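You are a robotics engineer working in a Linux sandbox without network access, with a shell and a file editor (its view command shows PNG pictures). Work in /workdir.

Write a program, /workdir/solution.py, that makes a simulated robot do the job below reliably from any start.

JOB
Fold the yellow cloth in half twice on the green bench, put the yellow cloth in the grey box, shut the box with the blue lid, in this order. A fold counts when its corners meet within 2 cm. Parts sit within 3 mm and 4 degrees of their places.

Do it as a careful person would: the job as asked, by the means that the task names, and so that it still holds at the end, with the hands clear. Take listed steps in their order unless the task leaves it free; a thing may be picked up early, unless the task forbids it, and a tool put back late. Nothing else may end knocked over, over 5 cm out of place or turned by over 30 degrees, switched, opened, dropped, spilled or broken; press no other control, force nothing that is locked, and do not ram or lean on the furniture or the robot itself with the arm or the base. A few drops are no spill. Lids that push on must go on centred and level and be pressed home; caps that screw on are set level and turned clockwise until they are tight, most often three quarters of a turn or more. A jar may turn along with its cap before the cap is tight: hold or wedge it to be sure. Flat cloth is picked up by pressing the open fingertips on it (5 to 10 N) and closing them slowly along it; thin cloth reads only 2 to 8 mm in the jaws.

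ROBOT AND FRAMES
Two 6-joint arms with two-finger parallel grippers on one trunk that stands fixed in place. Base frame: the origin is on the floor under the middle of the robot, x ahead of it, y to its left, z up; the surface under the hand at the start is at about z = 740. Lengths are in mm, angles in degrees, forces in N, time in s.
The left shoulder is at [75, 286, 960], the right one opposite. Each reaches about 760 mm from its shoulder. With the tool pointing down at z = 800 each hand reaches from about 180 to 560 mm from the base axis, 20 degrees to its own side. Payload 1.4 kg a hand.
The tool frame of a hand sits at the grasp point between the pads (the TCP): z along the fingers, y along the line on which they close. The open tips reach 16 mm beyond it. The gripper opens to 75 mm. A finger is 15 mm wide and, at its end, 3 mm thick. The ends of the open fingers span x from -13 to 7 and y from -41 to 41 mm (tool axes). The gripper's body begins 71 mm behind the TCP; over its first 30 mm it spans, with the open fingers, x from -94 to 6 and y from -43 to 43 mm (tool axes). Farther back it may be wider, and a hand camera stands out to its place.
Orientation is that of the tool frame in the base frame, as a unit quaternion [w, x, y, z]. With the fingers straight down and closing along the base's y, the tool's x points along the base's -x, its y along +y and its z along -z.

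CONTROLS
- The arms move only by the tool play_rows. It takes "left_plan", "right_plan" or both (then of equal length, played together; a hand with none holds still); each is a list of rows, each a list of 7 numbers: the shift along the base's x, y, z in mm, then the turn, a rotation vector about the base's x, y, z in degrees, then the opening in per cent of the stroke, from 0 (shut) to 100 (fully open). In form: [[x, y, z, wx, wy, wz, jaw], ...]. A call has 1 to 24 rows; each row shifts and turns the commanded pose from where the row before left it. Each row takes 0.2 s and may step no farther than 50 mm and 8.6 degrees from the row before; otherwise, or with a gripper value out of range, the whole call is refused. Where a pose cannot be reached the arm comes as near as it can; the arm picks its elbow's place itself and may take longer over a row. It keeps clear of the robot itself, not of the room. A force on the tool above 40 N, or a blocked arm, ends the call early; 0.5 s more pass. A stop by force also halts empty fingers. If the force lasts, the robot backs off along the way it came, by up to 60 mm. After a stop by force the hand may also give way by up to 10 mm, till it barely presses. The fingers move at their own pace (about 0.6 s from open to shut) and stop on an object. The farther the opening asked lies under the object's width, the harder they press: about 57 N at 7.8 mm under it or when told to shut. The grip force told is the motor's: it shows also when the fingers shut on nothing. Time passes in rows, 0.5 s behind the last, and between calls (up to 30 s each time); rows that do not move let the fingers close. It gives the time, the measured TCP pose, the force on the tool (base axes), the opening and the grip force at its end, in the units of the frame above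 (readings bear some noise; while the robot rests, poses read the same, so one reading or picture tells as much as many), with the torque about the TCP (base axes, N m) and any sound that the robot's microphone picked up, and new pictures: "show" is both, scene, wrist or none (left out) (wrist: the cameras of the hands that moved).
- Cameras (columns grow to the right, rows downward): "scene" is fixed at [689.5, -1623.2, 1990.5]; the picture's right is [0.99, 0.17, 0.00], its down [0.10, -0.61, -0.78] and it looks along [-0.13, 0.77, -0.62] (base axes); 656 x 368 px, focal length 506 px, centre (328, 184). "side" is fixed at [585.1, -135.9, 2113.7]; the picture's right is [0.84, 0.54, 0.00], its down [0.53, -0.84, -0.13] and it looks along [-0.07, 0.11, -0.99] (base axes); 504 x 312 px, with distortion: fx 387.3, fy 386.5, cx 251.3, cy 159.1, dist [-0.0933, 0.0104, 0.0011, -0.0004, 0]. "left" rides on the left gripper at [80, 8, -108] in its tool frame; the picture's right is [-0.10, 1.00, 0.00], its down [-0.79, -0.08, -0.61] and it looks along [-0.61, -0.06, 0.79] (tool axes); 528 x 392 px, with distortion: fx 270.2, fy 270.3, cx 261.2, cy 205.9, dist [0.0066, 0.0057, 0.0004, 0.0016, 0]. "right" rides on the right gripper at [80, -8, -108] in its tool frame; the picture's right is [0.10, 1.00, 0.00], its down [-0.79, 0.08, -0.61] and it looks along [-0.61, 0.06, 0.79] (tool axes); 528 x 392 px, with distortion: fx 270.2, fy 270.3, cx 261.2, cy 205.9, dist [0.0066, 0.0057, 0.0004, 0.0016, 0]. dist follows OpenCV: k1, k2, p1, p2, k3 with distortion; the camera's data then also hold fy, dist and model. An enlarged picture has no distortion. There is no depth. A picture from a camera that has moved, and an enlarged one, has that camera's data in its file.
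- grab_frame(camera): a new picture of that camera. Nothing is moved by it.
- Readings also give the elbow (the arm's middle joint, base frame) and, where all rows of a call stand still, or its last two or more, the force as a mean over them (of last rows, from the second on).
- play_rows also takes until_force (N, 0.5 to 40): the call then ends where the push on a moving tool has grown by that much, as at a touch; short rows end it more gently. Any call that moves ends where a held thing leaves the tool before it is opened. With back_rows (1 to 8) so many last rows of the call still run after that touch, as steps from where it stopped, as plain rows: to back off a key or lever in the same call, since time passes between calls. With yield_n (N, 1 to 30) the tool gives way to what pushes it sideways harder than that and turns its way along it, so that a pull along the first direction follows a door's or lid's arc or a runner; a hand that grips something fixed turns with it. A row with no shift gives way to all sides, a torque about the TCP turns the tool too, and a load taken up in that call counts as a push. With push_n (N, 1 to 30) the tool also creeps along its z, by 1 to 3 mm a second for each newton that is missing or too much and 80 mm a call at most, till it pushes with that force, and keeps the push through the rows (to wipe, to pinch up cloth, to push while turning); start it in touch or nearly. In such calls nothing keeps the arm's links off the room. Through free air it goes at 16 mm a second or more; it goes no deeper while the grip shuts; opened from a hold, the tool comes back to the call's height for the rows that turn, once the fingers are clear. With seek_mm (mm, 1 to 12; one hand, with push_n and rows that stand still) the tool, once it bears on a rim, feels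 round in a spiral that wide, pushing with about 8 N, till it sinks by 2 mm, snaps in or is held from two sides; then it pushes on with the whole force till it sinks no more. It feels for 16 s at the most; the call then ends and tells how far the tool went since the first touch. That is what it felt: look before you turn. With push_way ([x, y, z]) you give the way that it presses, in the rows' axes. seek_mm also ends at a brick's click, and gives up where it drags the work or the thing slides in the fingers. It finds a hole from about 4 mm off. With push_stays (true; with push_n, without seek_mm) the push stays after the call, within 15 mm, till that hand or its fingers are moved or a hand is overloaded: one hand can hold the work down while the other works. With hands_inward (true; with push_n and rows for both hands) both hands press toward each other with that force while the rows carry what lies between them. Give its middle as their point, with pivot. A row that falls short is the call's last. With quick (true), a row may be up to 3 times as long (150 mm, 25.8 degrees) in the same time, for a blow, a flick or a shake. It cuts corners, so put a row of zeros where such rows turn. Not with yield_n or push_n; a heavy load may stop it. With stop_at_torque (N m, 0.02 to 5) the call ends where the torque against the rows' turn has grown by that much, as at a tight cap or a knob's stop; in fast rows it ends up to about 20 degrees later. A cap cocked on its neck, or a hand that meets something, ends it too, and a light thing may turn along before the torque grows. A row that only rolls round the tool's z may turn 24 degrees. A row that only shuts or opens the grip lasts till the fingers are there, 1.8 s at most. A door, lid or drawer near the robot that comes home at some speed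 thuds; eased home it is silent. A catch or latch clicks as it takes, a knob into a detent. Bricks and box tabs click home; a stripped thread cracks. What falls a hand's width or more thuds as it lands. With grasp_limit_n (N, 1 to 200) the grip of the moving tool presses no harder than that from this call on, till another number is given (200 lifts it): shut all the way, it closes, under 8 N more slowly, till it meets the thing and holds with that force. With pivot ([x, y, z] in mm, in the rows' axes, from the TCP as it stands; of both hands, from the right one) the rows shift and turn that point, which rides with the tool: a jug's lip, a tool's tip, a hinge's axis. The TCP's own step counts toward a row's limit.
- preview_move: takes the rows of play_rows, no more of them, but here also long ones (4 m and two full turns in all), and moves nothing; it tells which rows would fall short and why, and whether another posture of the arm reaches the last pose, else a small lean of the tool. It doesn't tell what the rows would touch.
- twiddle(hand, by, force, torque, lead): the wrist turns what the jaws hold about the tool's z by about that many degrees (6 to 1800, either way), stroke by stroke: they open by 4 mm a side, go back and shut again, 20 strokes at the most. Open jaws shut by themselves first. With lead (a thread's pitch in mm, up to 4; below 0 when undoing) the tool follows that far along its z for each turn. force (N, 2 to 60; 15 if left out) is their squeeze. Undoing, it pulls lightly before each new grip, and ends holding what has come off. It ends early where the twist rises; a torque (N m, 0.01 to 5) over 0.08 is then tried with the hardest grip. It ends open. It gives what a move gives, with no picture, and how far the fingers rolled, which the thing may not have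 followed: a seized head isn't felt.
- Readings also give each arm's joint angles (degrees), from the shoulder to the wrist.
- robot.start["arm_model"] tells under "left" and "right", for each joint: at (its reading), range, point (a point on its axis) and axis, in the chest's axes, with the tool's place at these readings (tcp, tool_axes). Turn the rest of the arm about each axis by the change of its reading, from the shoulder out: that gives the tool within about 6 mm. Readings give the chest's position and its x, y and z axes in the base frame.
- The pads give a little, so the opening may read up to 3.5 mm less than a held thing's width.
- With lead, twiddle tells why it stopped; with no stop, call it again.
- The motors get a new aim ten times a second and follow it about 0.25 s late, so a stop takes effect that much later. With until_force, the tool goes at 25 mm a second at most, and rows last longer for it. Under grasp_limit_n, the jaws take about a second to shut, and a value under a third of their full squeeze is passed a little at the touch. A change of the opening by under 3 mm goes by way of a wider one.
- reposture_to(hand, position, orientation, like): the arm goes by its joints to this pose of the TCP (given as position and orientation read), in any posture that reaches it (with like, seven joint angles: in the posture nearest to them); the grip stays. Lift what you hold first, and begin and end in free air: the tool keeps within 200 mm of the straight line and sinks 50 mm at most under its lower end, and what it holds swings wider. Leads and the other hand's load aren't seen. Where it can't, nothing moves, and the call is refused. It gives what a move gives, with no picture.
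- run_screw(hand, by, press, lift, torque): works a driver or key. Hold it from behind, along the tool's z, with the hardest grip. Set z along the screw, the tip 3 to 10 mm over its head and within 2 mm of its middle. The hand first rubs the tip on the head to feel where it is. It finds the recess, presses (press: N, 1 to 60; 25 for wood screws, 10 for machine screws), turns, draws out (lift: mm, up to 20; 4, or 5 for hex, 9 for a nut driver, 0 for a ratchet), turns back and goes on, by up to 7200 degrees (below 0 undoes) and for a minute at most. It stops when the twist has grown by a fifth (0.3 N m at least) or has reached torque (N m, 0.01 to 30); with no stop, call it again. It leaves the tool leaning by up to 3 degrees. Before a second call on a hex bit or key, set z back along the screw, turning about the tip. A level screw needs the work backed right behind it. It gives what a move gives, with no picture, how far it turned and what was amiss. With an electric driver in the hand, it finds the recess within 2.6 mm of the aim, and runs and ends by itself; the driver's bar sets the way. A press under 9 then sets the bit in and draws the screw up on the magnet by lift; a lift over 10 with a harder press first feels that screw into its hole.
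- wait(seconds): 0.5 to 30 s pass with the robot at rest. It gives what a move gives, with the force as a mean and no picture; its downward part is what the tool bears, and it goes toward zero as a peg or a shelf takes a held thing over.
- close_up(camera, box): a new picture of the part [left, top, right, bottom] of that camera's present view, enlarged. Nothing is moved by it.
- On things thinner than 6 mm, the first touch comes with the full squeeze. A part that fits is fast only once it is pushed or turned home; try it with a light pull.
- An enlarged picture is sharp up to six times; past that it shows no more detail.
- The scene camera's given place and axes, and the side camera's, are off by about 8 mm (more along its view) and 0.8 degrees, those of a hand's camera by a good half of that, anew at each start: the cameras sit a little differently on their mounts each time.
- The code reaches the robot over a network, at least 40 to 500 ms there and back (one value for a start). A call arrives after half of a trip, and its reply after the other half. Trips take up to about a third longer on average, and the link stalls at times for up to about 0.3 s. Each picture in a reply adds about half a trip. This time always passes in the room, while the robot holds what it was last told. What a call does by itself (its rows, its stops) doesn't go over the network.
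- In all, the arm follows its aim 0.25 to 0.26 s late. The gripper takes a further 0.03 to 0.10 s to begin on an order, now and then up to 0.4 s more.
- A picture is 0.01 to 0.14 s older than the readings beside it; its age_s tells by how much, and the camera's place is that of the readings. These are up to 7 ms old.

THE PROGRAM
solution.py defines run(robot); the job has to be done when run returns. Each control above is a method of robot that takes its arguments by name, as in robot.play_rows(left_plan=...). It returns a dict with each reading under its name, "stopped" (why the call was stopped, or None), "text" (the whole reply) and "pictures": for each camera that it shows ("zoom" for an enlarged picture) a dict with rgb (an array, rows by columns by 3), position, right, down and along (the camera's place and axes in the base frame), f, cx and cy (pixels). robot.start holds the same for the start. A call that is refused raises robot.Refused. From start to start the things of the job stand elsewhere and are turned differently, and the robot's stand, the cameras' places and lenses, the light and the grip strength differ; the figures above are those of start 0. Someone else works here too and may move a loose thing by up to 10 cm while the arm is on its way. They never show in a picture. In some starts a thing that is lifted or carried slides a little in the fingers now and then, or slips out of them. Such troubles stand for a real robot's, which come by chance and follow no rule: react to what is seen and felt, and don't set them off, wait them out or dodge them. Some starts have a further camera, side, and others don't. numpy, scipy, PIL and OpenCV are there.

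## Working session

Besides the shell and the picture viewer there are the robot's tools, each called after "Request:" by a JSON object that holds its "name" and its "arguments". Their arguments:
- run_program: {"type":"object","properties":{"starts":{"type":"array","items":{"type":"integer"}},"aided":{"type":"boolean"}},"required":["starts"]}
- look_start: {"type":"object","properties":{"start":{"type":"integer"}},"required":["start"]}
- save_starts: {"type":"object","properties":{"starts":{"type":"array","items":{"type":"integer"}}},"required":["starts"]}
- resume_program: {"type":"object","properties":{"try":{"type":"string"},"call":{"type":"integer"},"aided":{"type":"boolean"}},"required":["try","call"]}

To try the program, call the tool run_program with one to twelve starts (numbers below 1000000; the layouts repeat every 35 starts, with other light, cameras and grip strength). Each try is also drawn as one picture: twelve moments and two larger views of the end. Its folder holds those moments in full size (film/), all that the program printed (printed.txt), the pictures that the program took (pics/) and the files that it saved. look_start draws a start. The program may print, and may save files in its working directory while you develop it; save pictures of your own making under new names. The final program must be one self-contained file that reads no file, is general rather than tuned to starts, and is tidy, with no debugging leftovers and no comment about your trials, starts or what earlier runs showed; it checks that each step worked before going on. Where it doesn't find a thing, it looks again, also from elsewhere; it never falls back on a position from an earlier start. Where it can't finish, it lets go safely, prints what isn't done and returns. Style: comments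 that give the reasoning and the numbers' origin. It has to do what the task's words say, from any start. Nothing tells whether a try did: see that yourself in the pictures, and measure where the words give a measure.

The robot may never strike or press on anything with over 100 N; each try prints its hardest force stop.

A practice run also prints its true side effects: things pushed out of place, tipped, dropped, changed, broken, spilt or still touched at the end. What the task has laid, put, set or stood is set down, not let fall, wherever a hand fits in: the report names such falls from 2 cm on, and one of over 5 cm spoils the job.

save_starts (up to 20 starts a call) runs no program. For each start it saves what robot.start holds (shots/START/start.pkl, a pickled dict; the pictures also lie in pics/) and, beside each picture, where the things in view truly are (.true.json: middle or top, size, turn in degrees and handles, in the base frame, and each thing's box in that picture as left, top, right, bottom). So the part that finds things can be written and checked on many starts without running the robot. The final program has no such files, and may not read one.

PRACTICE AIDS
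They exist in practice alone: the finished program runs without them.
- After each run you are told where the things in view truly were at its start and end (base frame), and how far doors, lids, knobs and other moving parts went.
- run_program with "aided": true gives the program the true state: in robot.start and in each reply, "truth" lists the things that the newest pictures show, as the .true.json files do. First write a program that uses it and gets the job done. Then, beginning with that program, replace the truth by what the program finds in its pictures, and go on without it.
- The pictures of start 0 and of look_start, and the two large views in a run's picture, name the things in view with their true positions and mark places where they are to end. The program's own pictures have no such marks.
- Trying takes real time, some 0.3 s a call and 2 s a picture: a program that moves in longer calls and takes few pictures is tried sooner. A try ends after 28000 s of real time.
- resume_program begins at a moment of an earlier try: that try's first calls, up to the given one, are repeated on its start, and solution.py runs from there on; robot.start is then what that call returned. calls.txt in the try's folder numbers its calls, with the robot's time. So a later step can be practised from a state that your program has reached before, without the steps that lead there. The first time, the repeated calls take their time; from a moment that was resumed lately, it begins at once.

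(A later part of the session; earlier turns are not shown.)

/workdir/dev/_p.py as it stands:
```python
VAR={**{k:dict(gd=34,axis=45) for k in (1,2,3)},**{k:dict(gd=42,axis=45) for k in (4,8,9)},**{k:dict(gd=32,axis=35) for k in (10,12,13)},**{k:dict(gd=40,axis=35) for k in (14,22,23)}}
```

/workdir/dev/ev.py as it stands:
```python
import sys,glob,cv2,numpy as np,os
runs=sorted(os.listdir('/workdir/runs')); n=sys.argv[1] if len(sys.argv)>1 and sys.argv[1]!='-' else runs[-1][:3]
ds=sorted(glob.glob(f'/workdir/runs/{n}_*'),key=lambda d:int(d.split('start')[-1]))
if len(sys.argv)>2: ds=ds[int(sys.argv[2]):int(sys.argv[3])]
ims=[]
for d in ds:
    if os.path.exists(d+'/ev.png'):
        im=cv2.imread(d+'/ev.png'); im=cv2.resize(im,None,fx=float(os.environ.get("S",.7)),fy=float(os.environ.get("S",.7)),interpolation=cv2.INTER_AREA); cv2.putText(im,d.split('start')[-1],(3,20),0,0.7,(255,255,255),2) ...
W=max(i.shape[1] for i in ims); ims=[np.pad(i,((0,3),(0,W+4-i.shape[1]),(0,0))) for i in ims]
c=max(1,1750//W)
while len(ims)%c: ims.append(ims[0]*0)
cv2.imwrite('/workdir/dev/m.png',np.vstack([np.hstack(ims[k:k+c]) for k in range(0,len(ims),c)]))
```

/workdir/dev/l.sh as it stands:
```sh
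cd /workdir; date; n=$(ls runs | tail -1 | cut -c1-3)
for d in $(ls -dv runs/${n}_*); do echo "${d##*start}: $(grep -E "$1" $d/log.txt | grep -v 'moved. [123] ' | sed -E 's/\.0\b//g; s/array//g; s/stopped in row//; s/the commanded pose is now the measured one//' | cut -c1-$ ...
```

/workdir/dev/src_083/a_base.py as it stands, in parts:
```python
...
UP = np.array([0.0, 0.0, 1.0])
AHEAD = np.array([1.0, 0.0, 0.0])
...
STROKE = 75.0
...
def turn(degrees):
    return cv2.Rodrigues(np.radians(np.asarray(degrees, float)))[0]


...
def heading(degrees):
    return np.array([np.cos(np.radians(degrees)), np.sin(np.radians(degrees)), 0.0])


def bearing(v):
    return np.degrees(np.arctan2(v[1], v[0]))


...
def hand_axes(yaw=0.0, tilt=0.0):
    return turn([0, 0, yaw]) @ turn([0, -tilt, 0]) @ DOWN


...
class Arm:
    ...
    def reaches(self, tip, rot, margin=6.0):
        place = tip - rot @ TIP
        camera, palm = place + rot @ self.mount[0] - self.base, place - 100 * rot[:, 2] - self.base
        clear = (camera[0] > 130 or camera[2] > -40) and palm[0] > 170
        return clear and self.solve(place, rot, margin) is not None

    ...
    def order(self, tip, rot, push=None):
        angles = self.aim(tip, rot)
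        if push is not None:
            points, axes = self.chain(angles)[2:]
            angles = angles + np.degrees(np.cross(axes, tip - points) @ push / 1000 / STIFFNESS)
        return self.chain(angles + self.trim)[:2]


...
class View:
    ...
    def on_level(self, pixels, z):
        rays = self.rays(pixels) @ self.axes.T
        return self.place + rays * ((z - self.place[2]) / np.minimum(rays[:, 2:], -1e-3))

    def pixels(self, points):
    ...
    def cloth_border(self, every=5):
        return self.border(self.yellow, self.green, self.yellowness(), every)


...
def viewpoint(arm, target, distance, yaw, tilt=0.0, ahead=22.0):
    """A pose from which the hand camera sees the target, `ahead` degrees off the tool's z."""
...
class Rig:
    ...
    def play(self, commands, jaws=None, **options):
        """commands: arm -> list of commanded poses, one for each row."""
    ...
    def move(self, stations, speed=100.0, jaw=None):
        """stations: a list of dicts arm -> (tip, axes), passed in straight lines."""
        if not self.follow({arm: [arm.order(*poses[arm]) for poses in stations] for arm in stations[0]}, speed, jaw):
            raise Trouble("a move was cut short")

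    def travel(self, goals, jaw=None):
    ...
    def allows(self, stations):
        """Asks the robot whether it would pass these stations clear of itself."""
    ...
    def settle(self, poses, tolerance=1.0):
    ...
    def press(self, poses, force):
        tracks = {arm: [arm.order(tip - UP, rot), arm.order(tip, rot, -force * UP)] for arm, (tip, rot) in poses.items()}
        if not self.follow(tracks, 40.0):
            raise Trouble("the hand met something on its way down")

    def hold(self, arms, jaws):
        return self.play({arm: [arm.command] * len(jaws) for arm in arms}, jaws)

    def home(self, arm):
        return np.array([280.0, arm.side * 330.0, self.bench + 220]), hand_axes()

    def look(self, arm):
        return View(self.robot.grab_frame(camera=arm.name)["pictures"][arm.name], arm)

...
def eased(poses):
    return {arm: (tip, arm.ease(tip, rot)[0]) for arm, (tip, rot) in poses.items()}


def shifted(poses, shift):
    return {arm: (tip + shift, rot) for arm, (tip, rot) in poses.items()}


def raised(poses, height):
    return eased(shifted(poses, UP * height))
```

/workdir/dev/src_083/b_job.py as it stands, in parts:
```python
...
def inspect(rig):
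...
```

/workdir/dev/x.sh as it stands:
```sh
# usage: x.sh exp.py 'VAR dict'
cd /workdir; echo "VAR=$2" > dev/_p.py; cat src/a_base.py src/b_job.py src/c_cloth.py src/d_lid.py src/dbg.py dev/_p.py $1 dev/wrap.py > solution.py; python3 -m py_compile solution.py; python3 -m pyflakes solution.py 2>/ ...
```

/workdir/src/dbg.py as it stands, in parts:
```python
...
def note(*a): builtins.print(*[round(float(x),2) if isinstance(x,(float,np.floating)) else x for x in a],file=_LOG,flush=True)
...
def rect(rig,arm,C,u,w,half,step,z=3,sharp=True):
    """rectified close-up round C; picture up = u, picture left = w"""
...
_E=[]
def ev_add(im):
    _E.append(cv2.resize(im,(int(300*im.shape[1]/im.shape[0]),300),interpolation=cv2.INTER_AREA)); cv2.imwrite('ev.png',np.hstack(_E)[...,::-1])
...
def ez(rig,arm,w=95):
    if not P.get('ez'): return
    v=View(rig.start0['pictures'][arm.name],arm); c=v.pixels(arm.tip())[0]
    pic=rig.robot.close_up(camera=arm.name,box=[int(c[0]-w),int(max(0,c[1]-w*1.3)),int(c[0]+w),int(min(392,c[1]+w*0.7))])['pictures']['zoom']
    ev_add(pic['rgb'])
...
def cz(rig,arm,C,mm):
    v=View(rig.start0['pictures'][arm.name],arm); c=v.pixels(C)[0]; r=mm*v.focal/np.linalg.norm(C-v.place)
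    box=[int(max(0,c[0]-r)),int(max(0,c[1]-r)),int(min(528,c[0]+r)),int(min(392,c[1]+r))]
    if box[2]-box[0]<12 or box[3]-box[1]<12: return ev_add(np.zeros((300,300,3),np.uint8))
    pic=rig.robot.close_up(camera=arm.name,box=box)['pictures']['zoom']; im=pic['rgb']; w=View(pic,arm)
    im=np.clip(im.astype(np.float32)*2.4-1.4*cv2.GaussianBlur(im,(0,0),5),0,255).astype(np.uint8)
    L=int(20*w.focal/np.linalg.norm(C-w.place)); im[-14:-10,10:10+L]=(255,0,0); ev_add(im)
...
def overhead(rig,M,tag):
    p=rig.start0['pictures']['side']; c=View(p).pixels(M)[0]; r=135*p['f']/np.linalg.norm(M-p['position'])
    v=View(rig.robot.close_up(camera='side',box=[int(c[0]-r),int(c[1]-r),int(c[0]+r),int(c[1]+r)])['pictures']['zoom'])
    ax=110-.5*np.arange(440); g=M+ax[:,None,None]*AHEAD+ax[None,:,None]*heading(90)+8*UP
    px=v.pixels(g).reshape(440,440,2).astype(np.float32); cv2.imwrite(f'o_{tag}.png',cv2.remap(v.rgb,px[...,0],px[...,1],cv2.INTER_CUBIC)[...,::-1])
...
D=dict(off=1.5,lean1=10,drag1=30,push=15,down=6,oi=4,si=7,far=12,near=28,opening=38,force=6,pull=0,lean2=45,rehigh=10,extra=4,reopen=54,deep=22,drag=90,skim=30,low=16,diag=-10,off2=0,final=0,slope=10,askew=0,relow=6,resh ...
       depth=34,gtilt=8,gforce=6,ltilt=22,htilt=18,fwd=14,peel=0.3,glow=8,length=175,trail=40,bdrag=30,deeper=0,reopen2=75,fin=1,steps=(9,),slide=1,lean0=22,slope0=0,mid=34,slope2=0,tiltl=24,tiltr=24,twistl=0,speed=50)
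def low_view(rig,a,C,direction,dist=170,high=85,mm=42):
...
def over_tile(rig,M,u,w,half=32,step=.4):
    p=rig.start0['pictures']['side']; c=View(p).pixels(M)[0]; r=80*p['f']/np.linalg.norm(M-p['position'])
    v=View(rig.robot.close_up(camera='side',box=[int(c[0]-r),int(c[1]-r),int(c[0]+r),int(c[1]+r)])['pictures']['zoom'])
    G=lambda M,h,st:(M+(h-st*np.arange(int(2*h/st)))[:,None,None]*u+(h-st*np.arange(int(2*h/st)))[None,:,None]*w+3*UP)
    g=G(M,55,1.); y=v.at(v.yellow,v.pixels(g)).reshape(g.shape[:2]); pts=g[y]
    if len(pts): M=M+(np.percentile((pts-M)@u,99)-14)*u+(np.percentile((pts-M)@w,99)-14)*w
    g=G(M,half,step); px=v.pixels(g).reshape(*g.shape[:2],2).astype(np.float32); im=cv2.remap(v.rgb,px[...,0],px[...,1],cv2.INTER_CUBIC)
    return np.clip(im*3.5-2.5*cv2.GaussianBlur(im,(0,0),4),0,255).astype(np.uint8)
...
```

```bash
cd /workdir && cp dev/e.py dev/e37.py && cat > dev/e.py <<'E'
def let_go(rig): raise Done
D.update(diag=0,along=0,low=0,axis=25,extra=0,bias=1,roll=1,least=18,drag=70,gforce=6)
def tz(*a,**k): pass
def ev_corner(rig,s):
    C=max(s.corners,key=lambda p:p@[1,1,0])-[10,10,0]
    rig.travel({b:rig.home(b) for b in rig.arms})
    im=over_tile(rig,C,AHEAD,heading(90),30,.2)
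    for k in range(25,300,50):
        for j in range(25,300,50): im[k:k+3,j:j+3]=(255,0,0)
    ev_add(im)
def side_look(rig,C,way,mm=45):
    a=rig.left
    for yaw,tilt,d,h in [(way-90-k,t,d,h) for k in (35,25,15,0) for t in (40,30,20) for d,h in((95,30),(115,30),(115,50))]:
        g={a:(C*[1,1,0]+UP*(rig.bench+h)-d*heading(yaw),hand_axes(yaw,tilt))}
        if a.reaches(*g[a],4) and rig.allows([raised(g,40),g]): break
    else: note('no side view'); return
    note('side',yaw-way,tilt,d,h)
    rig.travel(raised(g,40),75); rig.move([g],80); rig.hold([a],[75]); cz(rig,a,C,mm); _E[-1]=_E[-1][::-1,::-1]; rig.move([raised(g,60)],80); rig.travel({a:rig.home(a)})
def find_grip(rig, packet):
    arm = rig.right
    k = int(np.argmax((packet.corners - packet.middle) @ heading(45)))
    way = bearing(packet.normals[k] + packet.normals[k - 1]) + P['axis']-45
    above = {arm: (packet.corners[k] - 22 * heading(way) - 20 * heading(way+90) + 35 * UP, hand_axes(way, 8))}
    rig.travel({**raised(above, 35), rig.left: rig.home(rig.left)}, STROKE)
    rig.move([eased(above)], 70)
    rig.settle(eased(above), 2)
    view=rig.look(arm); corner=packet.corners[k]
    seen = view.on_level(view.cloth_border(1), corner[2] + 3) - corner
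    seen = seen[np.linalg.norm(seen, axis=1) < 100]
    along,cross=seen@heading(way),seen@heading(way+90)
    tip=np.percentile(along,99.5)
    depth=max([d for d in range(5,50) if np.ptp(cross[along>tip-d-3])<69],default=5)
    d0=depth; depth=max(depth+P['extra'],P['least'])
    left=cross[along>tip-depth-3].max()+3.5
    note('corner',way,tip,d0,depth,left-cross[along>tip-2].mean(),np.ptp(cross[along>tip-depth-3]))
    return corner+(tip-depth)*heading(way)+(left-STROKE/2)*heading(way+90), way
def gather(rig, grip, way):
    arm = rig.right
    grips = eased({arm: (grip, turn(-P['roll']*heading(way))@hand_axes(way, 8))})
    rig.move([shifted(grips, 35 * UP), shifted(grips, 9 * UP)], 60, STROKE)
    rig.settle(shifted(grips, 9 * UP))
    rig.press(grips, P['gforce'])
    P['ez']=1; ez(rig, arm)
    jaws=list(np.linspace(STROKE, 0, 20)[1:]) + [0, 0]
    track=[shifted(grips,-(P['bias']-.5)*(STROKE-j)*heading(way+90)) for j in jaws]
    rig.play({arm:[arm.order(*t[arm],-P['gforce']*UP) for t in track]},jaws)
    grips=track[-1]; note('gather',arm.width,(arm.tip()-grips[arm][0])@heading(way+90))
    arm.trim = np.zeros(6)
    rig.move([grips], 60)
    return grips
def tip_of(rig,M):
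    p=rig.start0['pictures']['side']; c=View(p).pixels(M)[0]; r=80*p['f']/np.linalg.norm(M-p['position'])
def stow(rig):
    a=rig.right; packet=inspect(rig); grip,way=find_grip(rig,packet)
    grips=gather(rig,grip,way); grip=grips[a][0]
    up={a:(grip+60*UP-18*heading(45),grips[a][1])}
    rig.move([up],60); side_look(rig,grip+45*UP,45); note('gather lifted',a.width)
    rig.move([shifted(grips,15*UP+5*heading(45)),shifted(grips,4*UP+15*heading(45))],50); grips=shifted(grips,4*UP+15*heading(45))
    rig.hold([a], [8, 14, 20, 26, 26]); rig.move([raised(grips, 40), raised(grips, 80)], 60)
    C=grips[a][0]*[1,1,0]+UP*rig.bench+16*heading(way)
    rig.travel({a:viewpoint(a,C,220,30,-18,18)},75); rig.robot.wait(seconds=15)
    ev_add(rect(rig,a,C,AHEAD,heading(90),37.5,.25,8))
    rig.travel({a:rig.home(a)})
    overhead(rig,packet.middle,'q'); im=cv2.imread('o_q.png')[...,::-1]; ev_add(np.clip(im*3.-2.*cv2.GaussianBlur(im,(0,0),3),0,255).astype(np.uint8))
    low_view(rig,rig.left,C,-130,150,75,32)
    low_view(rig,rig.left,C,-60,150,75,32)
    raise Done
E
bash dev/x.sh dev/e.py "{**{k:dict(axis=25,extra=0,bias=1) for k in (1,2,3)},**{k:dict(axis=25,extra=9,bias=1) for k in (4,8,9)},**{k:dict(axis=10,extra=0,least=22,bias=1,roll=2) for k in (10,12,13)},**{k:dict(axis=35,extra=0,bias=.8) for k in (14,22,23)}}"
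```

```text
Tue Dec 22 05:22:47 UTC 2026
```

Request:
{"name": "run_program", "arguments": {"starts": [1,2,3,4,8,9,10,12,13,14,22,23], "aided": true}}

```text
start 1: the program ran to its end; ended at 199 s after 113 calls; force stops 0; side effects: none; picture: runs/088_start1/film.png
truly, at the start (base frame, mm): yellow cloth middle [479.0, -72.0, 741.0]; green bench top [599.0, -50.0, 740.0], turned -90.0 degrees; box top [450.0, -370.0, 744.0], turned -90.0 degrees; blue lid middle [436.0, 246.0, 758.0], turned 1.0 degrees; grey box middle [450.0, -370.0, 762.0], turned -90.0 degrees
truly, at the end (base frame, mm): yellow cloth middle [477.0, -23.0, 747.0]; green bench top [599.0, -50.0, 740.0], turned -90.0 degrees; box top [450.0, -370.0, 744.0], turned -90.0 degrees; blue lid middle [436.0, 246.0, 758.0], turned 1.0 degrees; grey box middle [450.0, -370.0, 762.0], turned -90.0 degrees

start 2: the program ran to its end; ended at 194 s after 119 calls; force stops 0; side effects: none; picture: runs/088_start2/film.png
truly, at the start (base frame, mm): yellow cloth middle [447.0, -26.0, 741.0]; green bench top [549.0, -50.0, 740.0], turned -90.0 degrees; box top [400.0, -370.0, 744.0], turned -90.0 degrees; blue lid middle [412.0, 326.0, 758.0], turned -103.0 degrees; grey box middle [400.0, -370.0, 762.0], turned -90.0 degrees
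truly, at the end (base frame, mm): yellow cloth middle [470.0, -13.0, 748.0]; green bench top [549.0, -50.0, 740.0], turned -90.0 degrees; box top [400.0, -370.0, 744.0], turned -90.0 degrees; blue lid middle [412.0, 326.0, 758.0], turned -103.0 degrees; grey box middle [400.0, -370.0, 762.0], turned -90.0 degrees

start 3: the program ran to its end; ended at 225 s after 119 calls; force stops 0; side effects: none; picture: runs/088_start3/film.png
truly, at the start (base frame, mm): yellow cloth middle [392.0, 21.0, 741.0]; green bench top [549.0, 0.0, 740.0], turned -90.0 degrees; box top [400.0, -320.0, 744.0], turned -90.0 degrees; blue lid middle [432.0, 356.0, 758.0], turned 54.0 degrees; grey box middle [400.0, -320.0, 762.0], turned -90.0 degrees
truly, at the end (base frame, mm): yellow cloth middle [474.0, 19.0, 746.0]; green bench top [549.0, 0.0, 740.0], turned -90.0 degrees; box top [400.0, -320.0, 744.0], turned -90.0 degrees; blue lid middle [432.0, 356.0, 758.0], turned 54.0 degrees; grey box middle [400.0, -320.0, 762.0], turned -90.0 degrees

start 4: the program ran to its end; ended at 206 s after 118 calls; force stops 0; side effects: none; picture: runs/088_start4/film.png
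truly, at the start (base frame, mm): yellow cloth middle [375.0, 2.0, 741.0]; green bench top [549.0, 0.0, 740.0], turned -90.0 degrees; box top [400.0, -320.0, 744.0], turned -90.0 degrees; blue lid middle [519.0, 420.0, 758.0], turned 106.0 degrees; grey box middle [400.0, -320.0, 762.0], turned -90.0 degrees
truly, at the end (base frame, mm): yellow cloth middle [442.0, -1.0, 749.0]; green bench top [549.0, 0.0, 740.0], turned -90.0 degrees; box top [400.0, -320.0, 744.0], turned -90.0 degrees; blue lid middle [519.0, 420.0, 758.0], turned 106.0 degrees; grey box middle [400.0, -320.0, 762.0], turned -90.0 degrees

start 8: the program ran to its end; ended at 200 s after 118 calls; force stops 0; side effects: none; picture: runs/088_start8/film.png
truly, at the start (base frame, mm): yellow cloth middle [514.0, -42.0, 741.0]; green bench top [649.0, -50.0, 740.0], turned -90.0 degrees; box top [500.0, -370.0, 744.0], turned -90.0 degrees; blue lid middle [570.0, 317.0, 758.0], turned 94.0 degrees; grey box middle [500.0, -370.0, 762.0], turned -90.0 degrees
truly, at the end (base frame, mm): yellow cloth middle [475.0, -2.0, 745.0]; green bench top [649.0, -50.0, 740.0], turned -90.0 degrees; box top [500.0, -370.0, 744.0], turned -90.0 degrees; blue lid middle [570.0, 317.0, 758.0], turned 94.0 degrees; grey box middle [500.0, -370.0, 762.0], turned -90.0 degrees

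start 9: the program ran to its end; ended at 184 s after 114 calls; force stops 0; side effects: none; picture: runs/088_start9/film.png
truly, at the start (base frame, mm): yellow cloth middle [396.0, -46.0, 741.0]; green bench top [549.0, 0.0, 740.0], turned -90.0 degrees; box top [400.0, -320.0, 744.0], turned -90.0 degrees; blue lid middle [459.0, 301.0, 758.0], turned -161.0 degrees; grey box middle [400.0, -320.0, 762.0], turned -90.0 degrees
truly, at the end (base frame, mm): yellow cloth middle [462.0, 4.0, 748.0]; green bench top [549.0, 0.0, 740.0], turned -90.0 degrees; box top [400.0, -320.0, 744.0], turned -90.0 degrees; blue lid middle [459.0, 301.0, 758.0], turned -161.0 degrees; grey box middle [400.0, -320.0, 762.0], turned -90.0 degrees

start 10: the program ran to its end; ended at 227 s after 116 calls; force stops 0; side effects: none; picture: runs/088_start10/film.png
truly, at the start (base frame, mm): yellow cloth middle [380.0, -56.0, 741.0]; green bench top [549.0, -50.0, 740.0], turned -90.0 degrees; box top [400.0, -370.0, 744.0], turned -90.0 degrees; blue lid middle [454.0, 301.0, 758.0], turned 178.0 degrees; grey box middle [400.0, -370.0, 762.0], turned -90.0 degrees
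truly, at the end (base frame, mm): yellow cloth middle [473.0, -35.0, 749.0]; green bench top [549.0, -50.0, 740.0], turned -90.0 degrees; box top [400.0, -370.0, 744.0], turned -90.0 degrees; blue lid middle [454.0, 301.0, 758.0], turned 178.0 degrees; grey box middle [400.0, -370.0, 762.0], turned -90.0 degrees

start 12: the program ran to its end; ended at 204 s after 115 calls; force stops 0; side effects: none; picture: runs/088_start12/film.png
truly, at the start (base frame, mm): yellow cloth middle [458.0, -19.0, 741.0]; green bench top [599.0, 0.0, 740.0], turned -90.0 degrees; box top [450.0, -320.0, 744.0], turned -90.0 degrees; blue lid middle [472.0, 371.0, 758.0], turned 111.0 degrees; grey box middle [450.0, -320.0, 762.0], turned -90.0 degrees
truly, at the end (base frame, mm): yellow cloth middle [474.0, 5.0, 746.0]; green bench top [599.0, 0.0, 740.0], turned -90.0 degrees; box top [450.0, -320.0, 744.0], turned -90.0 degrees; blue lid middle [472.0, 371.0, 758.0], turned 111.0 degrees; grey box middle [450.0, -320.0, 762.0], turned -90.0 degrees

start 13: the program ran to its end; ended at 212 s after 117 calls; force stops 0; side effects: none; picture: runs/088_start13/film.png
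truly, at the start (base frame, mm): yellow cloth middle [426.0, -17.0, 741.0]; green bench top [599.0, 0.0, 740.0], turned -90.0 degrees; box top [450.0, -320.0, 744.0], turned -90.0 degrees; blue lid middle [504.0, 355.0, 758.0], turned 124.0 degrees; grey box middle [450.0, -320.0, 762.0], turned -90.0 degrees
truly, at the end (base frame, mm): yellow cloth middle [466.0, -13.0, 750.0]; green bench top [599.0, 0.0, 740.0], turned -90.0 degrees; box top [450.0, -320.0, 744.0], turned -90.0 degrees; blue lid middle [504.0, 355.0, 758.0], turned 124.0 degrees; grey box middle [450.0, -320.0, 762.0], turned -90.0 degrees

start 14: the program ran to its end; ended at 156 s after 99 calls; force stops 0; side effects: gc cloth is still touched; picture: runs/088_start14/film.png
truly, at the start (base frame, mm): yellow cloth middle [416.0, -40.0, 741.0]; green bench top [549.0, -50.0, 740.0], turned -90.0 degrees; box top [400.0, -370.0, 744.0], turned -90.0 degrees; blue lid middle [440.0, 389.0, 758.0], turned -97.0 degrees; grey box middle [400.0, -370.0, 762.0], turned -90.0 degrees
truly, at the end (base frame, mm): yellow cloth middle [431.0, -21.0, 764.0]; green bench top [549.0, -50.0, 740.0], turned -90.0 degrees; box top [400.0, -370.0, 744.0], turned -90.0 degrees; blue lid middle [440.0, 389.0, 758.0], turned -97.0 degrees; grey box middle [400.0, -370.0, 762.0], turned -90.0 degrees
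stow: the right hand cannot reach [513.  28. 744.]

start 22: the program ran to its end; ended at 221 s after 119 calls; force stops 0; side effects: none; picture: runs/088_start22/film.png
truly, at the start (base frame, mm): yellow cloth middle [412.0, -37.0, 741.0]; green bench top [549.0, -50.0, 740.0], turned -90.0 degrees; box top [400.0, -370.0, 744.0], turned -90.0 degrees; blue lid middle [371.0, 266.0, 758.0], turned 139.0 degrees; grey box middle [400.0, -370.0, 762.0], turned -90.0 degrees
truly, at the end (base frame, mm): yellow cloth middle [474.0, -15.0, 748.0]; green bench top [549.0, -50.0, 740.0], turned -90.0 degrees; box top [400.0, -370.0, 744.0], turned -90.0 degrees; blue lid middle [371.0, 266.0, 758.0], turned 139.0 degrees; grey box middle [400.0, -370.0, 762.0], turned -90.0 degrees

start 23: the program ran to its end; ended at 227 s after 117 calls; force stops 0; side effects: none; picture: runs/088_start23/film.png
truly, at the start (base frame, mm): yellow cloth middle [369.0, -37.0, 741.0]; green bench top [549.0, -50.0, 740.0], turned -90.0 degrees; box top [400.0, -370.0, 744.0], turned -90.0 degrees; blue lid middle [507.0, 324.0, 758.0], turned 144.0 degrees; grey box middle [400.0, -370.0, 762.0], turned -90.0 degrees
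truly, at the end (base frame, mm): yellow cloth middle [464.0, 1.0, 745.0]; green bench top [549.0, -50.0, 740.0], turned -90.0 degrees; box top [400.0, -370.0, 744.0], turned -90.0 degrees; blue lid middle [507.0, 324.0, 758.0], turned 144.0 degrees; grey box middle [400.0, -370.0, 762.0], turned -90.0 degrees
```

```bash
cd /workdir && W=110 bash dev/l.sh 'TROUBLE|^extents|VAR|gather|^corner|in box|seat miss|END'; S=.68 python3 dev/ev.py - 0 6; cp dev/m.png dev/m2.png; S=.68 python3 dev/ev.py - 6 12
```

```text
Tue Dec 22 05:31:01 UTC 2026
1: VAR {'axis': 25, 'extra': 0, 'bias': 1}|extents [116, 116] 3.4 2.9|corner 29.08 6 26 26 17.8 68.44|gather 3.4 13.03|gather lifted 3.4|
2: VAR {'axis': 25, 'extra': 0, 'bias': 1}|extents [120, 117] 4.6 2.6|corner 26.66 6.84 26 26 17.51 68.03|gather 3.6 9.09|gather lifted 3.6|
3: VAR {'axis': 25, 'extra': 0, 'bias': 1}|extents [119, 113] 4.4 3.2|corner 30.64 11.7 23 23 18.9 67.39|gather 2.3 8.72|gather lifted 2.3|
4: VAR {'axis': 25, 'extra': 9, 'bias': 1}|extents [116, 120] 3.8 5|corner 25.46 3.15 21 30 21.13 79.74|gather 3.2 9.96|gather lifted 3.2|
8: VAR {'axis': 25, 'extra': 9, 'bias': 1}|extents [119, 113] 4.3 4.7|corner 26.21 41.79 31 40 94.56 92.38|gather 0 2.52|gather lifted 0|
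9: VAR {'axis': 25, 'extra': 9, 'bias': 1}|extents [120, 120] 3.9 3.2|corner 24.92 1.96 24 33 21.44 85.56|gather 4 14.98|gather lifted 4|
10: VAR {'axis': 10, 'extra': 0, 'least': 22, 'bias': 1, 'roll': 2}|extents [125, 124] 3.1 3.2|corner 12.11 14.74 12 22 37.45 106.41|gather 2.8 15.58|gather lifted 2.7|
12: VAR {'axis': 10, 'extra': 0, 'least': 22, 'bias': 1, 'roll': 2}|extents [117, 112] 3.4 3.9|corner 8.64 13.44 10 22 10.44 106.93|gather 2.6 16.1|gather lifted 2.6|
13: VAR {'axis': 10, 'extra': 0, 'least': 22, 'bias': 1, 'roll': 2}|extents [117, 122] 8.4 4.5|corner 5.67 36.1 40 40 15.54 49.04|gather 3.4 15.07|gather lifted 3.1|
14: VAR {'axis': 35, 'extra': 0, 'bias': 0.8}|extents [122, 114] 6.2 3.3|corner 34.04 3.78 33 33 27.69 67.84|gather 4 10.64|gather lifted 4|TROUBLE stow the right hand cannot reach [513.  28. 744.]|
22: VAR {'axis': 35, 'extra': 0, 'bias': 0.8}|extents [127, 111] 3 4.2|corner 36.95 0.29 24 24 23.18 68.98|gather 4.1 17.63|gather lifted 4.1|
23: VAR {'axis': 35, 'extra': 0, 'bias': 0.8}|extents [117, 112] 3.8 3.3|corner 38.82 3.7 31 31 29.28 68.46|gather 3.4 15.18|gather lifted 3.4|
```

View /workdir/dev/m2.png

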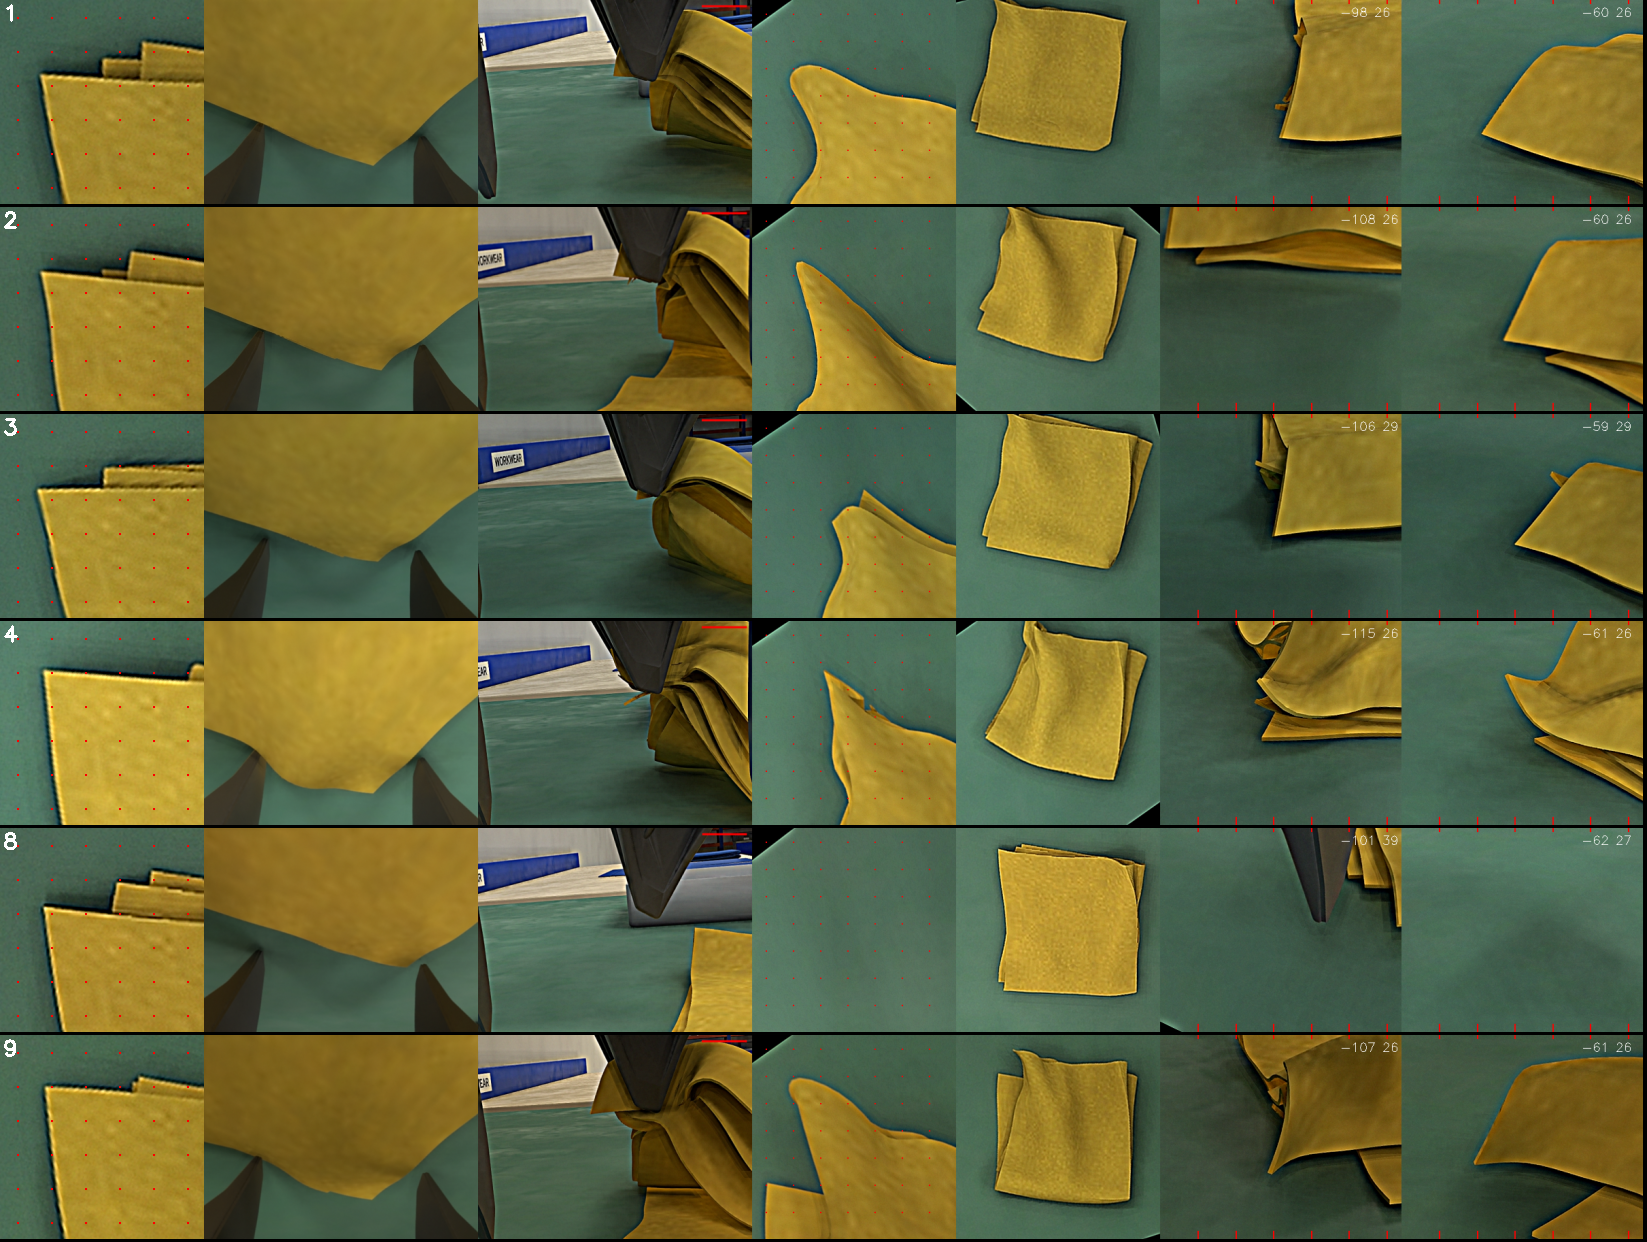

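View /workdir/dev/m.png

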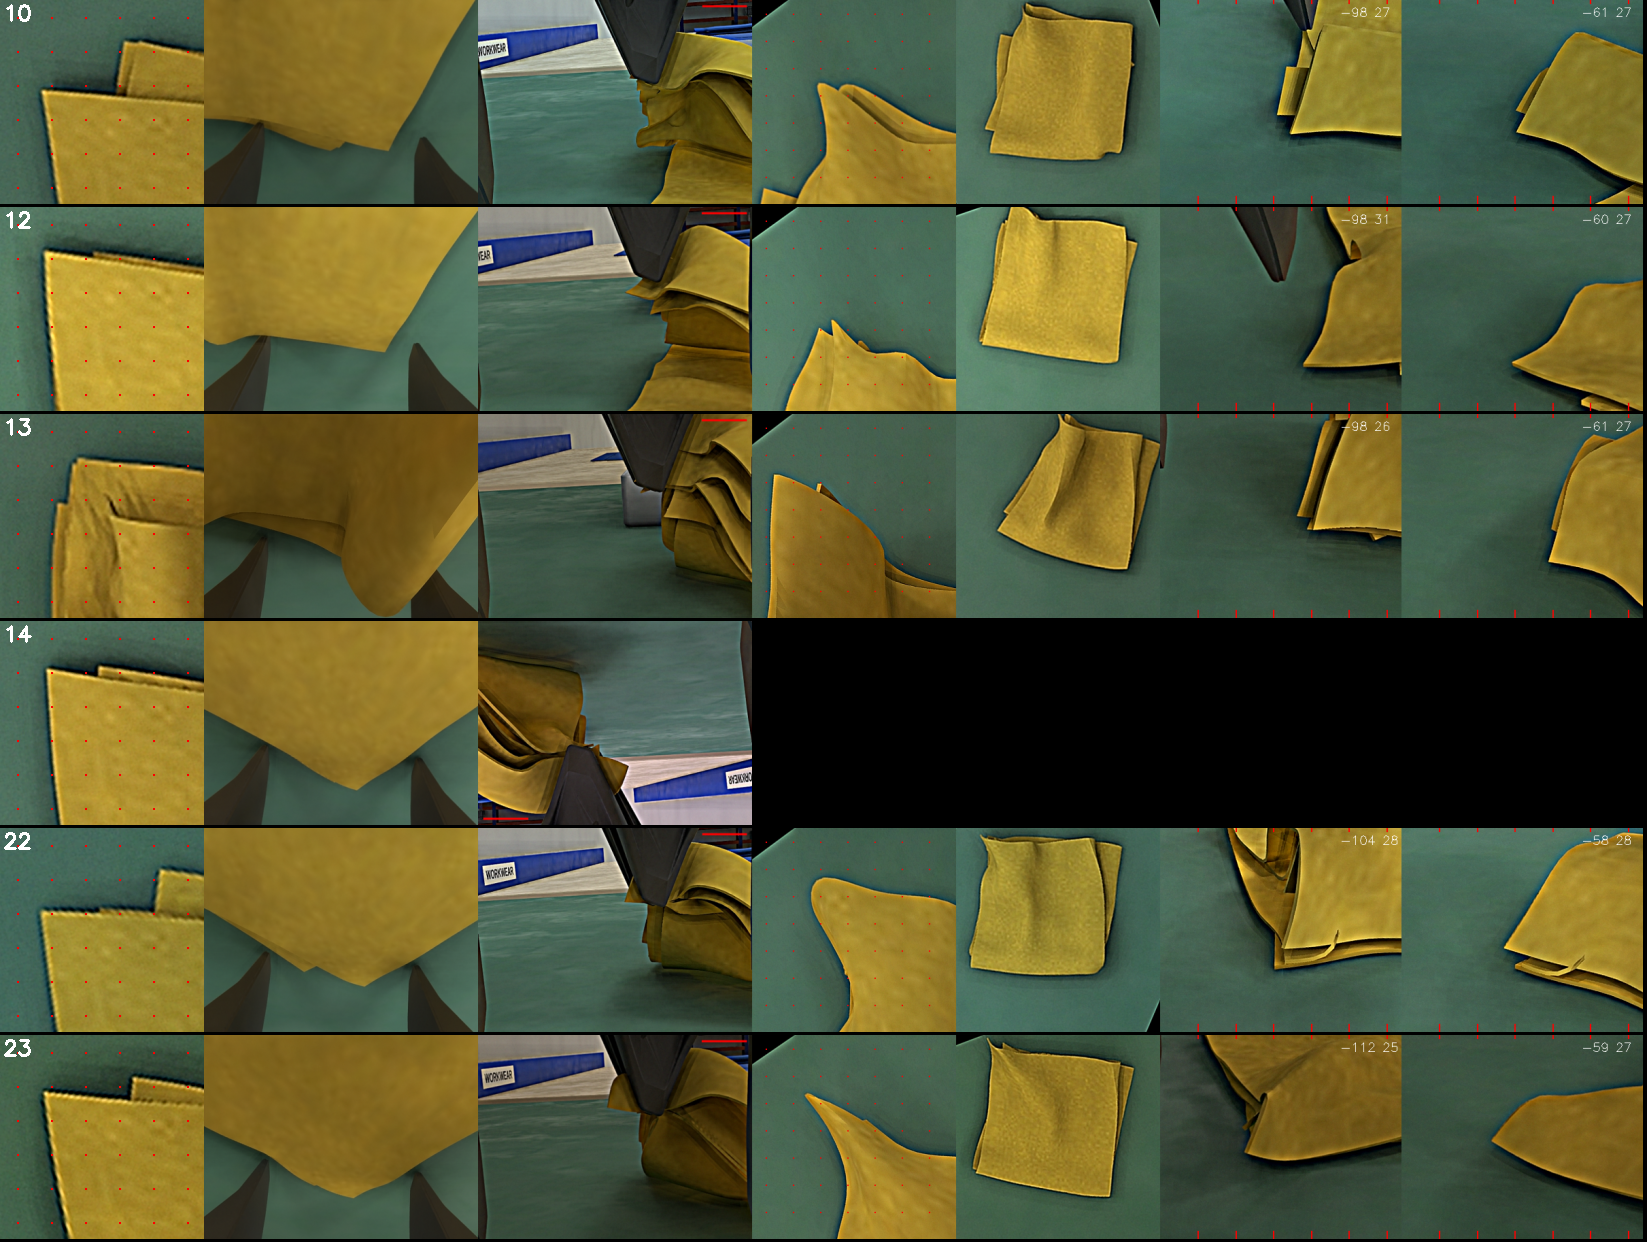

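```bash
cd /workdir && ls -lt --time-style=+%d_%H:%M dev/*.py | awk '{print $6,$7,$5}' | tac | tr '\n' ';'; echo; for n in $(ls runs | cut -c1-3 | uniq); do d=$(ls -d runs/${n}_* | head -1); echo -n "$n($(ls -d runs/${n}_* | wc -l)) $(date -r $d/solution.py +%d_%H:%M); "; done; echo; head -c 5000 dev/fold.py
```

```text
21_16:24 dev/list.py 1084;21_16:24 dev/cams.py 682;21_16:27 dev/kin.py 2076;21_16:29 dev/e_cal.py 1131;21_16:33 dev/an_cal.py 4739;21_16:35 dev/lib0.py 4414;21_16:35 dev/e1.py 1984;21_16:40 dev/tips.py 589;21_16:43 dev/t_cal.py 2040;21_16:47 dev/e2.py 2261;21_16:50 dev/e3.py 297;21_16:56 dev/ex.py 598;21_16:56 dev/e4.py 166;21_16:56 dev/f1a.py 1259;21_17:00 dev/e5.py 752;21_17:06 dev/e6.py 1743;21_17:09 dev/lay.py 675;21_17:14 dev/t_k.py 678;21_17:16 dev/e7.py 384;21_17:23 dev/e9.py 1433;21_17:30 dev/t_reach.py 660;21_17:31 dev/fold.py 7680;21_17:31 dev/dbg.py 4795;21_17:31 dev/e8.py 344;21_17:34 dev/core.py 26897;21_17:34 dev/t_sq.py 1785;21_17:43 dev/t_plan.py 1222;21_17:53 dev/e10.py 1021;21_17:59 dev/e11.py 2324;21_18:17 dev/e12.py 750;21_18:29 dev/e13.py 1525;21_18:39 dev/e14.py 2031;21_18:44 dev/t_flip.py 815;21_18:50 dev/e15.py 4924;21_18:57 dev/e16.py 2439;21_19:04 dev/t_away.py 692;21_19:12 dev/e17.py 4975;21_19:19 dev/e18.py 5115;21_19:33 dev/e19.py 2785;21_19:37 dev/t_spat.py 686;21_19:41 dev/e20.py 3179;21_19:47 dev/e21.py 2509;21_19:47 dev/t_x.py 422;21_19:51 dev/r22.py 306;21_19:53 dev/e22.py 6119;21_19:58 dev/e23.py 2645;21_20:11 dev/e24.py 5776;21_20:31 dev/r25.py 282;21_20:34 dev/mont.py 1017;21_20:41 dev/e25.py 8722;21_20:59 dev/boxes.py 453;21_21:00 dev/e27.py 3068;21_21:00 dev/_ck.py 11824;21_21:07 dev/t1.py 856;21_21:10 dev/b_job_old.py 21906;21_21:10 dev/a_base_old.py 32323;21_21:10 dev/off.py 352;21_21:34 dev/t2.py 404;21_21:55 dev/f2.py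 563;21_22:05 dev/q1.py 1369;21_23:52 dev/f3.py 1013;22_00:39 dev/om.py 564;22_00:40 dev/reg.py 1586;22_00:41 dev/om2.py 946;22_00:45 dev/om3.py 642;22_00:46 dev/f1.py 1421;22_01:12 dev/f4.py 331;22_01:12 dev/sm.py 506;22_02:32 dev/ev.py 869;22_02:33 dev/wrap.py 227;22_02:41 dev/e30.py 1739;22_02:55 dev/e31.py 2818;22_03:06 dev/e32.py 1643;22_03:27 dev/e33.py 2828;22_03:35 dev/e34.py 2567;22_03:36 dev/off2.py 1736;22_03:37 dev/t_in.py 466;22_03:38 dev/sm2.py 674;22_03:59 dev/t_bow.py 924;22_04:59 dev/e35.py 1919;22_05:08 dev/e36.py 1375;22_05:20 dev/t_shape.py 588;22_05:22 dev/e37.py 2384;22_05:22 dev/e.py 3821;22_05:22 dev/_p.py 237;
003(1) 21_16:25; 004(2) 21_16:30; 005(1) 21_16:35; 006(1) 21_16:48; 007(1) 21_16:51; 008(1) 21_16:52; 009(1) 21_16:57; 010(1) 21_17:00; 011(1) 21_17:06; 012(2) 21_17:17; 013(1) 21_17:19; 014(1) 21_17:23; 015(1) 21_17:28; 016(1) 21_17:31; 017(4) 21_17:45; 018(1) 21_17:53; 019(1) 21_17:56; 020(1) 21_17:59; 021(8) 21_18:01; 022(8) 21_18:05; 023(6) 21_18:10; 024(6) 21_18:18; 025(8) 21_18:30; 026(6) 21_18:39; 027(8) 21_18:48; 028(6) 21_18:51; 029(1) 21_18:57; 030(1) 21_19:00; 031(6) 21_19:05; 032(6) 21_19:12; 033(6) 21_19:20; 034(1) 21_19:26; 035(1) 21_19:34; 036(1) 21_19:38; 037(1) 21_19:39; 038(1) 21_19:41; 039(1) 21_19:47; 040(1) 21_19:51; 041(6) 21_19:53; 042(6) 21_19:58; 043(6) 21_20:12; 044(6) 21_20:23; 045(1) 21_20:32; 046(1) 21_20:35; 047(6) 21_20:42; 048(1) 21_21:00; 049(6) 21_21:11; 050(6) 21_21:17; 051(6) 21_21:36; 052(8) 21_21:48; 053(8) 21_21:56; 054(6) 21_22:05; 055(7) 21_22:11; 056(7) 21_22:31; 057(12) 21_22:42; 058(8) 21_22:54; 059(12) 21_23:15; 060(10) 21_23:24; 061(10) 21_23:34; 062(10) 21_23:47; 063(10) 21_23:52; 064(10) 22_00:11; 065(12) 22_00:28; 066(10) 22_00:47; 067(10) 22_01:04; 068(6) 22_01:12; 069(10) 22_01:18; 070(10)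 22_01:42; 071(1) 22_02:04; 072(6) 22_02:12; 073(12) 22_02:34; 074(12) 22_02:41; 075(12) 22_02:48; 076(12) 22_03:00; 077(12) 22_03:07; 078(12) 22_03:17; 079(12) 22_03:28; 080(12) 22_03:39; 081(12) 22_03:52; 082(12) 22_04:13; 083(7) 22_04:25; 084(12) 22_04:34; 085(12) 22_04:43; 086(12) 22_05:00; 087(12) 22_05:09; 088(12) 22_05:23; 
DRAG = 30
def pair(rig, middle, angle, span, tilts, lean=0.0):
    across = heading(angle + 90)
    return {arm: (middle + arm.side * span / 2 * across, turn(-lean * across) @ hand_axes(angle - 90 * arm.side, tilt))
            for arm, tilt in zip(rig.arms, tilts)}


def eased(poses):
    return {arm: (tip, arm.ease(tip, rot)[0]) for arm, (tip, rot) in poses.items()}


def raised(poses, height):
    return eased({arm: (tip + height * UP, rot) for arm, (tip, rot) in poses.items()})


def laying(middle, way, drop, drag=DRAG):
    """Stations of the fold line, from hanging free to lying at `middle`."""
    return [middle + back * way + high * UP for back, high in
            ((-drop - drag - 10, drop + 15), (-drop - drag + 5, drop - 8), (-drag - 20, 30), (-drag, 20), (0, 16))]


def second_tilts(angle):
    return (15, 30) if angle < 0 else (30, 15)


def choose_strip_site(rig, size, drop):
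    room, sites = rig.room(), []
    for angle in (-55, -45, -35, 35, 45, 55):
        ahead, across = heading(angle), heading(angle + 90)
        rim = np.array([a * ahead * size / 4 + b * across * size / 2 for a in (-1, 0, 1) for b in np.linspace(-1, 1, 7)])
        second = wrap(angle + 90, 180)
        for x in range(340, 560, 10):
            for y in range(-140, 150, 10):
                middle = np.array([x, y, rig.bench])
                margin = room(middle + rim).min()
                if margin < -25:
                    continue
                if not all(arm.reaches(tip + 15 * unit((tip - arm.base) * [1, 1, 0]), rot)
                           for arm, (tip, rot) in pair(rig, middle, second, size / 2, second_tilts(second)).items()):
                    continue
                sites.append((2 * max(0, 20 - margin) + 0.5 * abs(abs(angle) - 45) + 0.1 * math.hypot(x - 400, y), angle, middle))
    best = None
    for cost, angle, middle in sorted(sites, key=lambda site: site[0])[:60]:
        for way in (heading(angle), -heading(angle)):
            line = middle + way * (drop - size / 4 + 4)
            strain = max(arm.ease(*pose)[1] for station in laying(line, way, drop)[::4]
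                         for arm, pose in pair(rig, station, angle, size, (15, 15)).items())
            if best is None or cost + strain < best[0]:
                best = cost + strain, line, angle, way, middle
    return best


def pinch(rig, grips, opening, force=7.0):
    arms = list(grips)
    rig.move(raised(grips, 7), 70, jaw=opening)
    show(rig, 'low', arms, raised(grips, 7))
    rig.settle({arm: (tip + 7 * UP, rot) for arm, (tip, rot) in grips.items()})
    for _ in range(3):
        rig.follow({arm: [arm.order(tip - UP, rot), arm.order(tip, rot, -force * UP)] for arm, (tip, rot) in grips.items()}, 40)
        show(rig, 'press', arms, grips)
        jaw = min(arm.jaw for arm in arms)
        if rig.hold(arms, list(np.linspace(jaw, 0, 2 + int(jaw / 6))[1:]) + [0, 0]):
            break
    show(rig, 'shut', arms, grips)
    for arm in arms:
        arm.trim = np.zeros(6)
    rig.move(grips, 80)


def fold_grips(rig, sheet, angle, tilts, inset, loose=None, bias=0.0):
    left = sheet.facing(heading(angle + 90))
    edges = [left, (left + 2) % 4]
    lead = edges if loose is None else [sheet.facing(loose)]
    across = unit(sum(sheet.normals[k] * (1 if k == left else -1) for k in lead))
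    along = np.cross(across, UP)
    through = np.mean([sheet.corners[k] + sheet.edges[k] / 2 for k in lead], axis=0) + bias * along
    ends = [sheet.on_edge(k, (through - sheet.corners[k]) @ along / (sheet.edges[k] @ along)) for k in edges]
    middle = (ends[0] + ends[1]) / 2
    return middle + along * ((through - middle) @ along) + UP, bearing(along), (ends[0] - ends[1]) @ across - 2 * inset


def hang_and_lay(rig, middle, angle, span, tilts, drop, line, final, way, pull, tag, lean=0.0):
    path = [(middle + z * UP, angle, tilts, 0) for z in (15, 60, 100, drop + 15)]
    stations = laying(line, way, drop)
    last = np.full(2, np.mean(tilts))
    path += [(path[-1][0] + t * (stations[0] - path[-1][0]), angle + t * (final - angle), tilts + t * (last - tilts), t * lean / 2) for t in (0.25, 0.5, 0.75, 1)]
    path += [(at, final, last, share * lean) for at, share in zip(stations[1:], (0.6, 1, 1, 1))]
    poses = [eased(pair(rig, at, yaw, span + pull, t, l)) for at, yaw, t, l in path]
    go = lambda part, speed: rig.move({arm: [pose[arm] for pose in part] for arm in rig.arms}, speed)
    go(poses[:4], 70); show(rig, 'lift')
    for a in rig.arms: snap(rig, a, tag + 'lift')
    go(poses[4:8], 90); show(rig, 'turned', None, poses[7])
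    go(poses[8:], 50); show(rig, 'laid', None, poses[-1])
    for a in rig.arms: snap(rig, a, tag + 'laid')
    rig.hold(rig.arms, [5, 10, 16, 16])
    back = {arm: [(tip - 40 * rot[:, 2], rot)] for arm, (tip, rot) in poses[-1].items()}
    for arm, pose in eased(pair(rig, stations[-1] + (15 + lean / 2) * way + 100 * UP, final, span + 40, last, lean / 2)).items():
        back[arm].append(pose)
    rig.move(back, 70)
  
```

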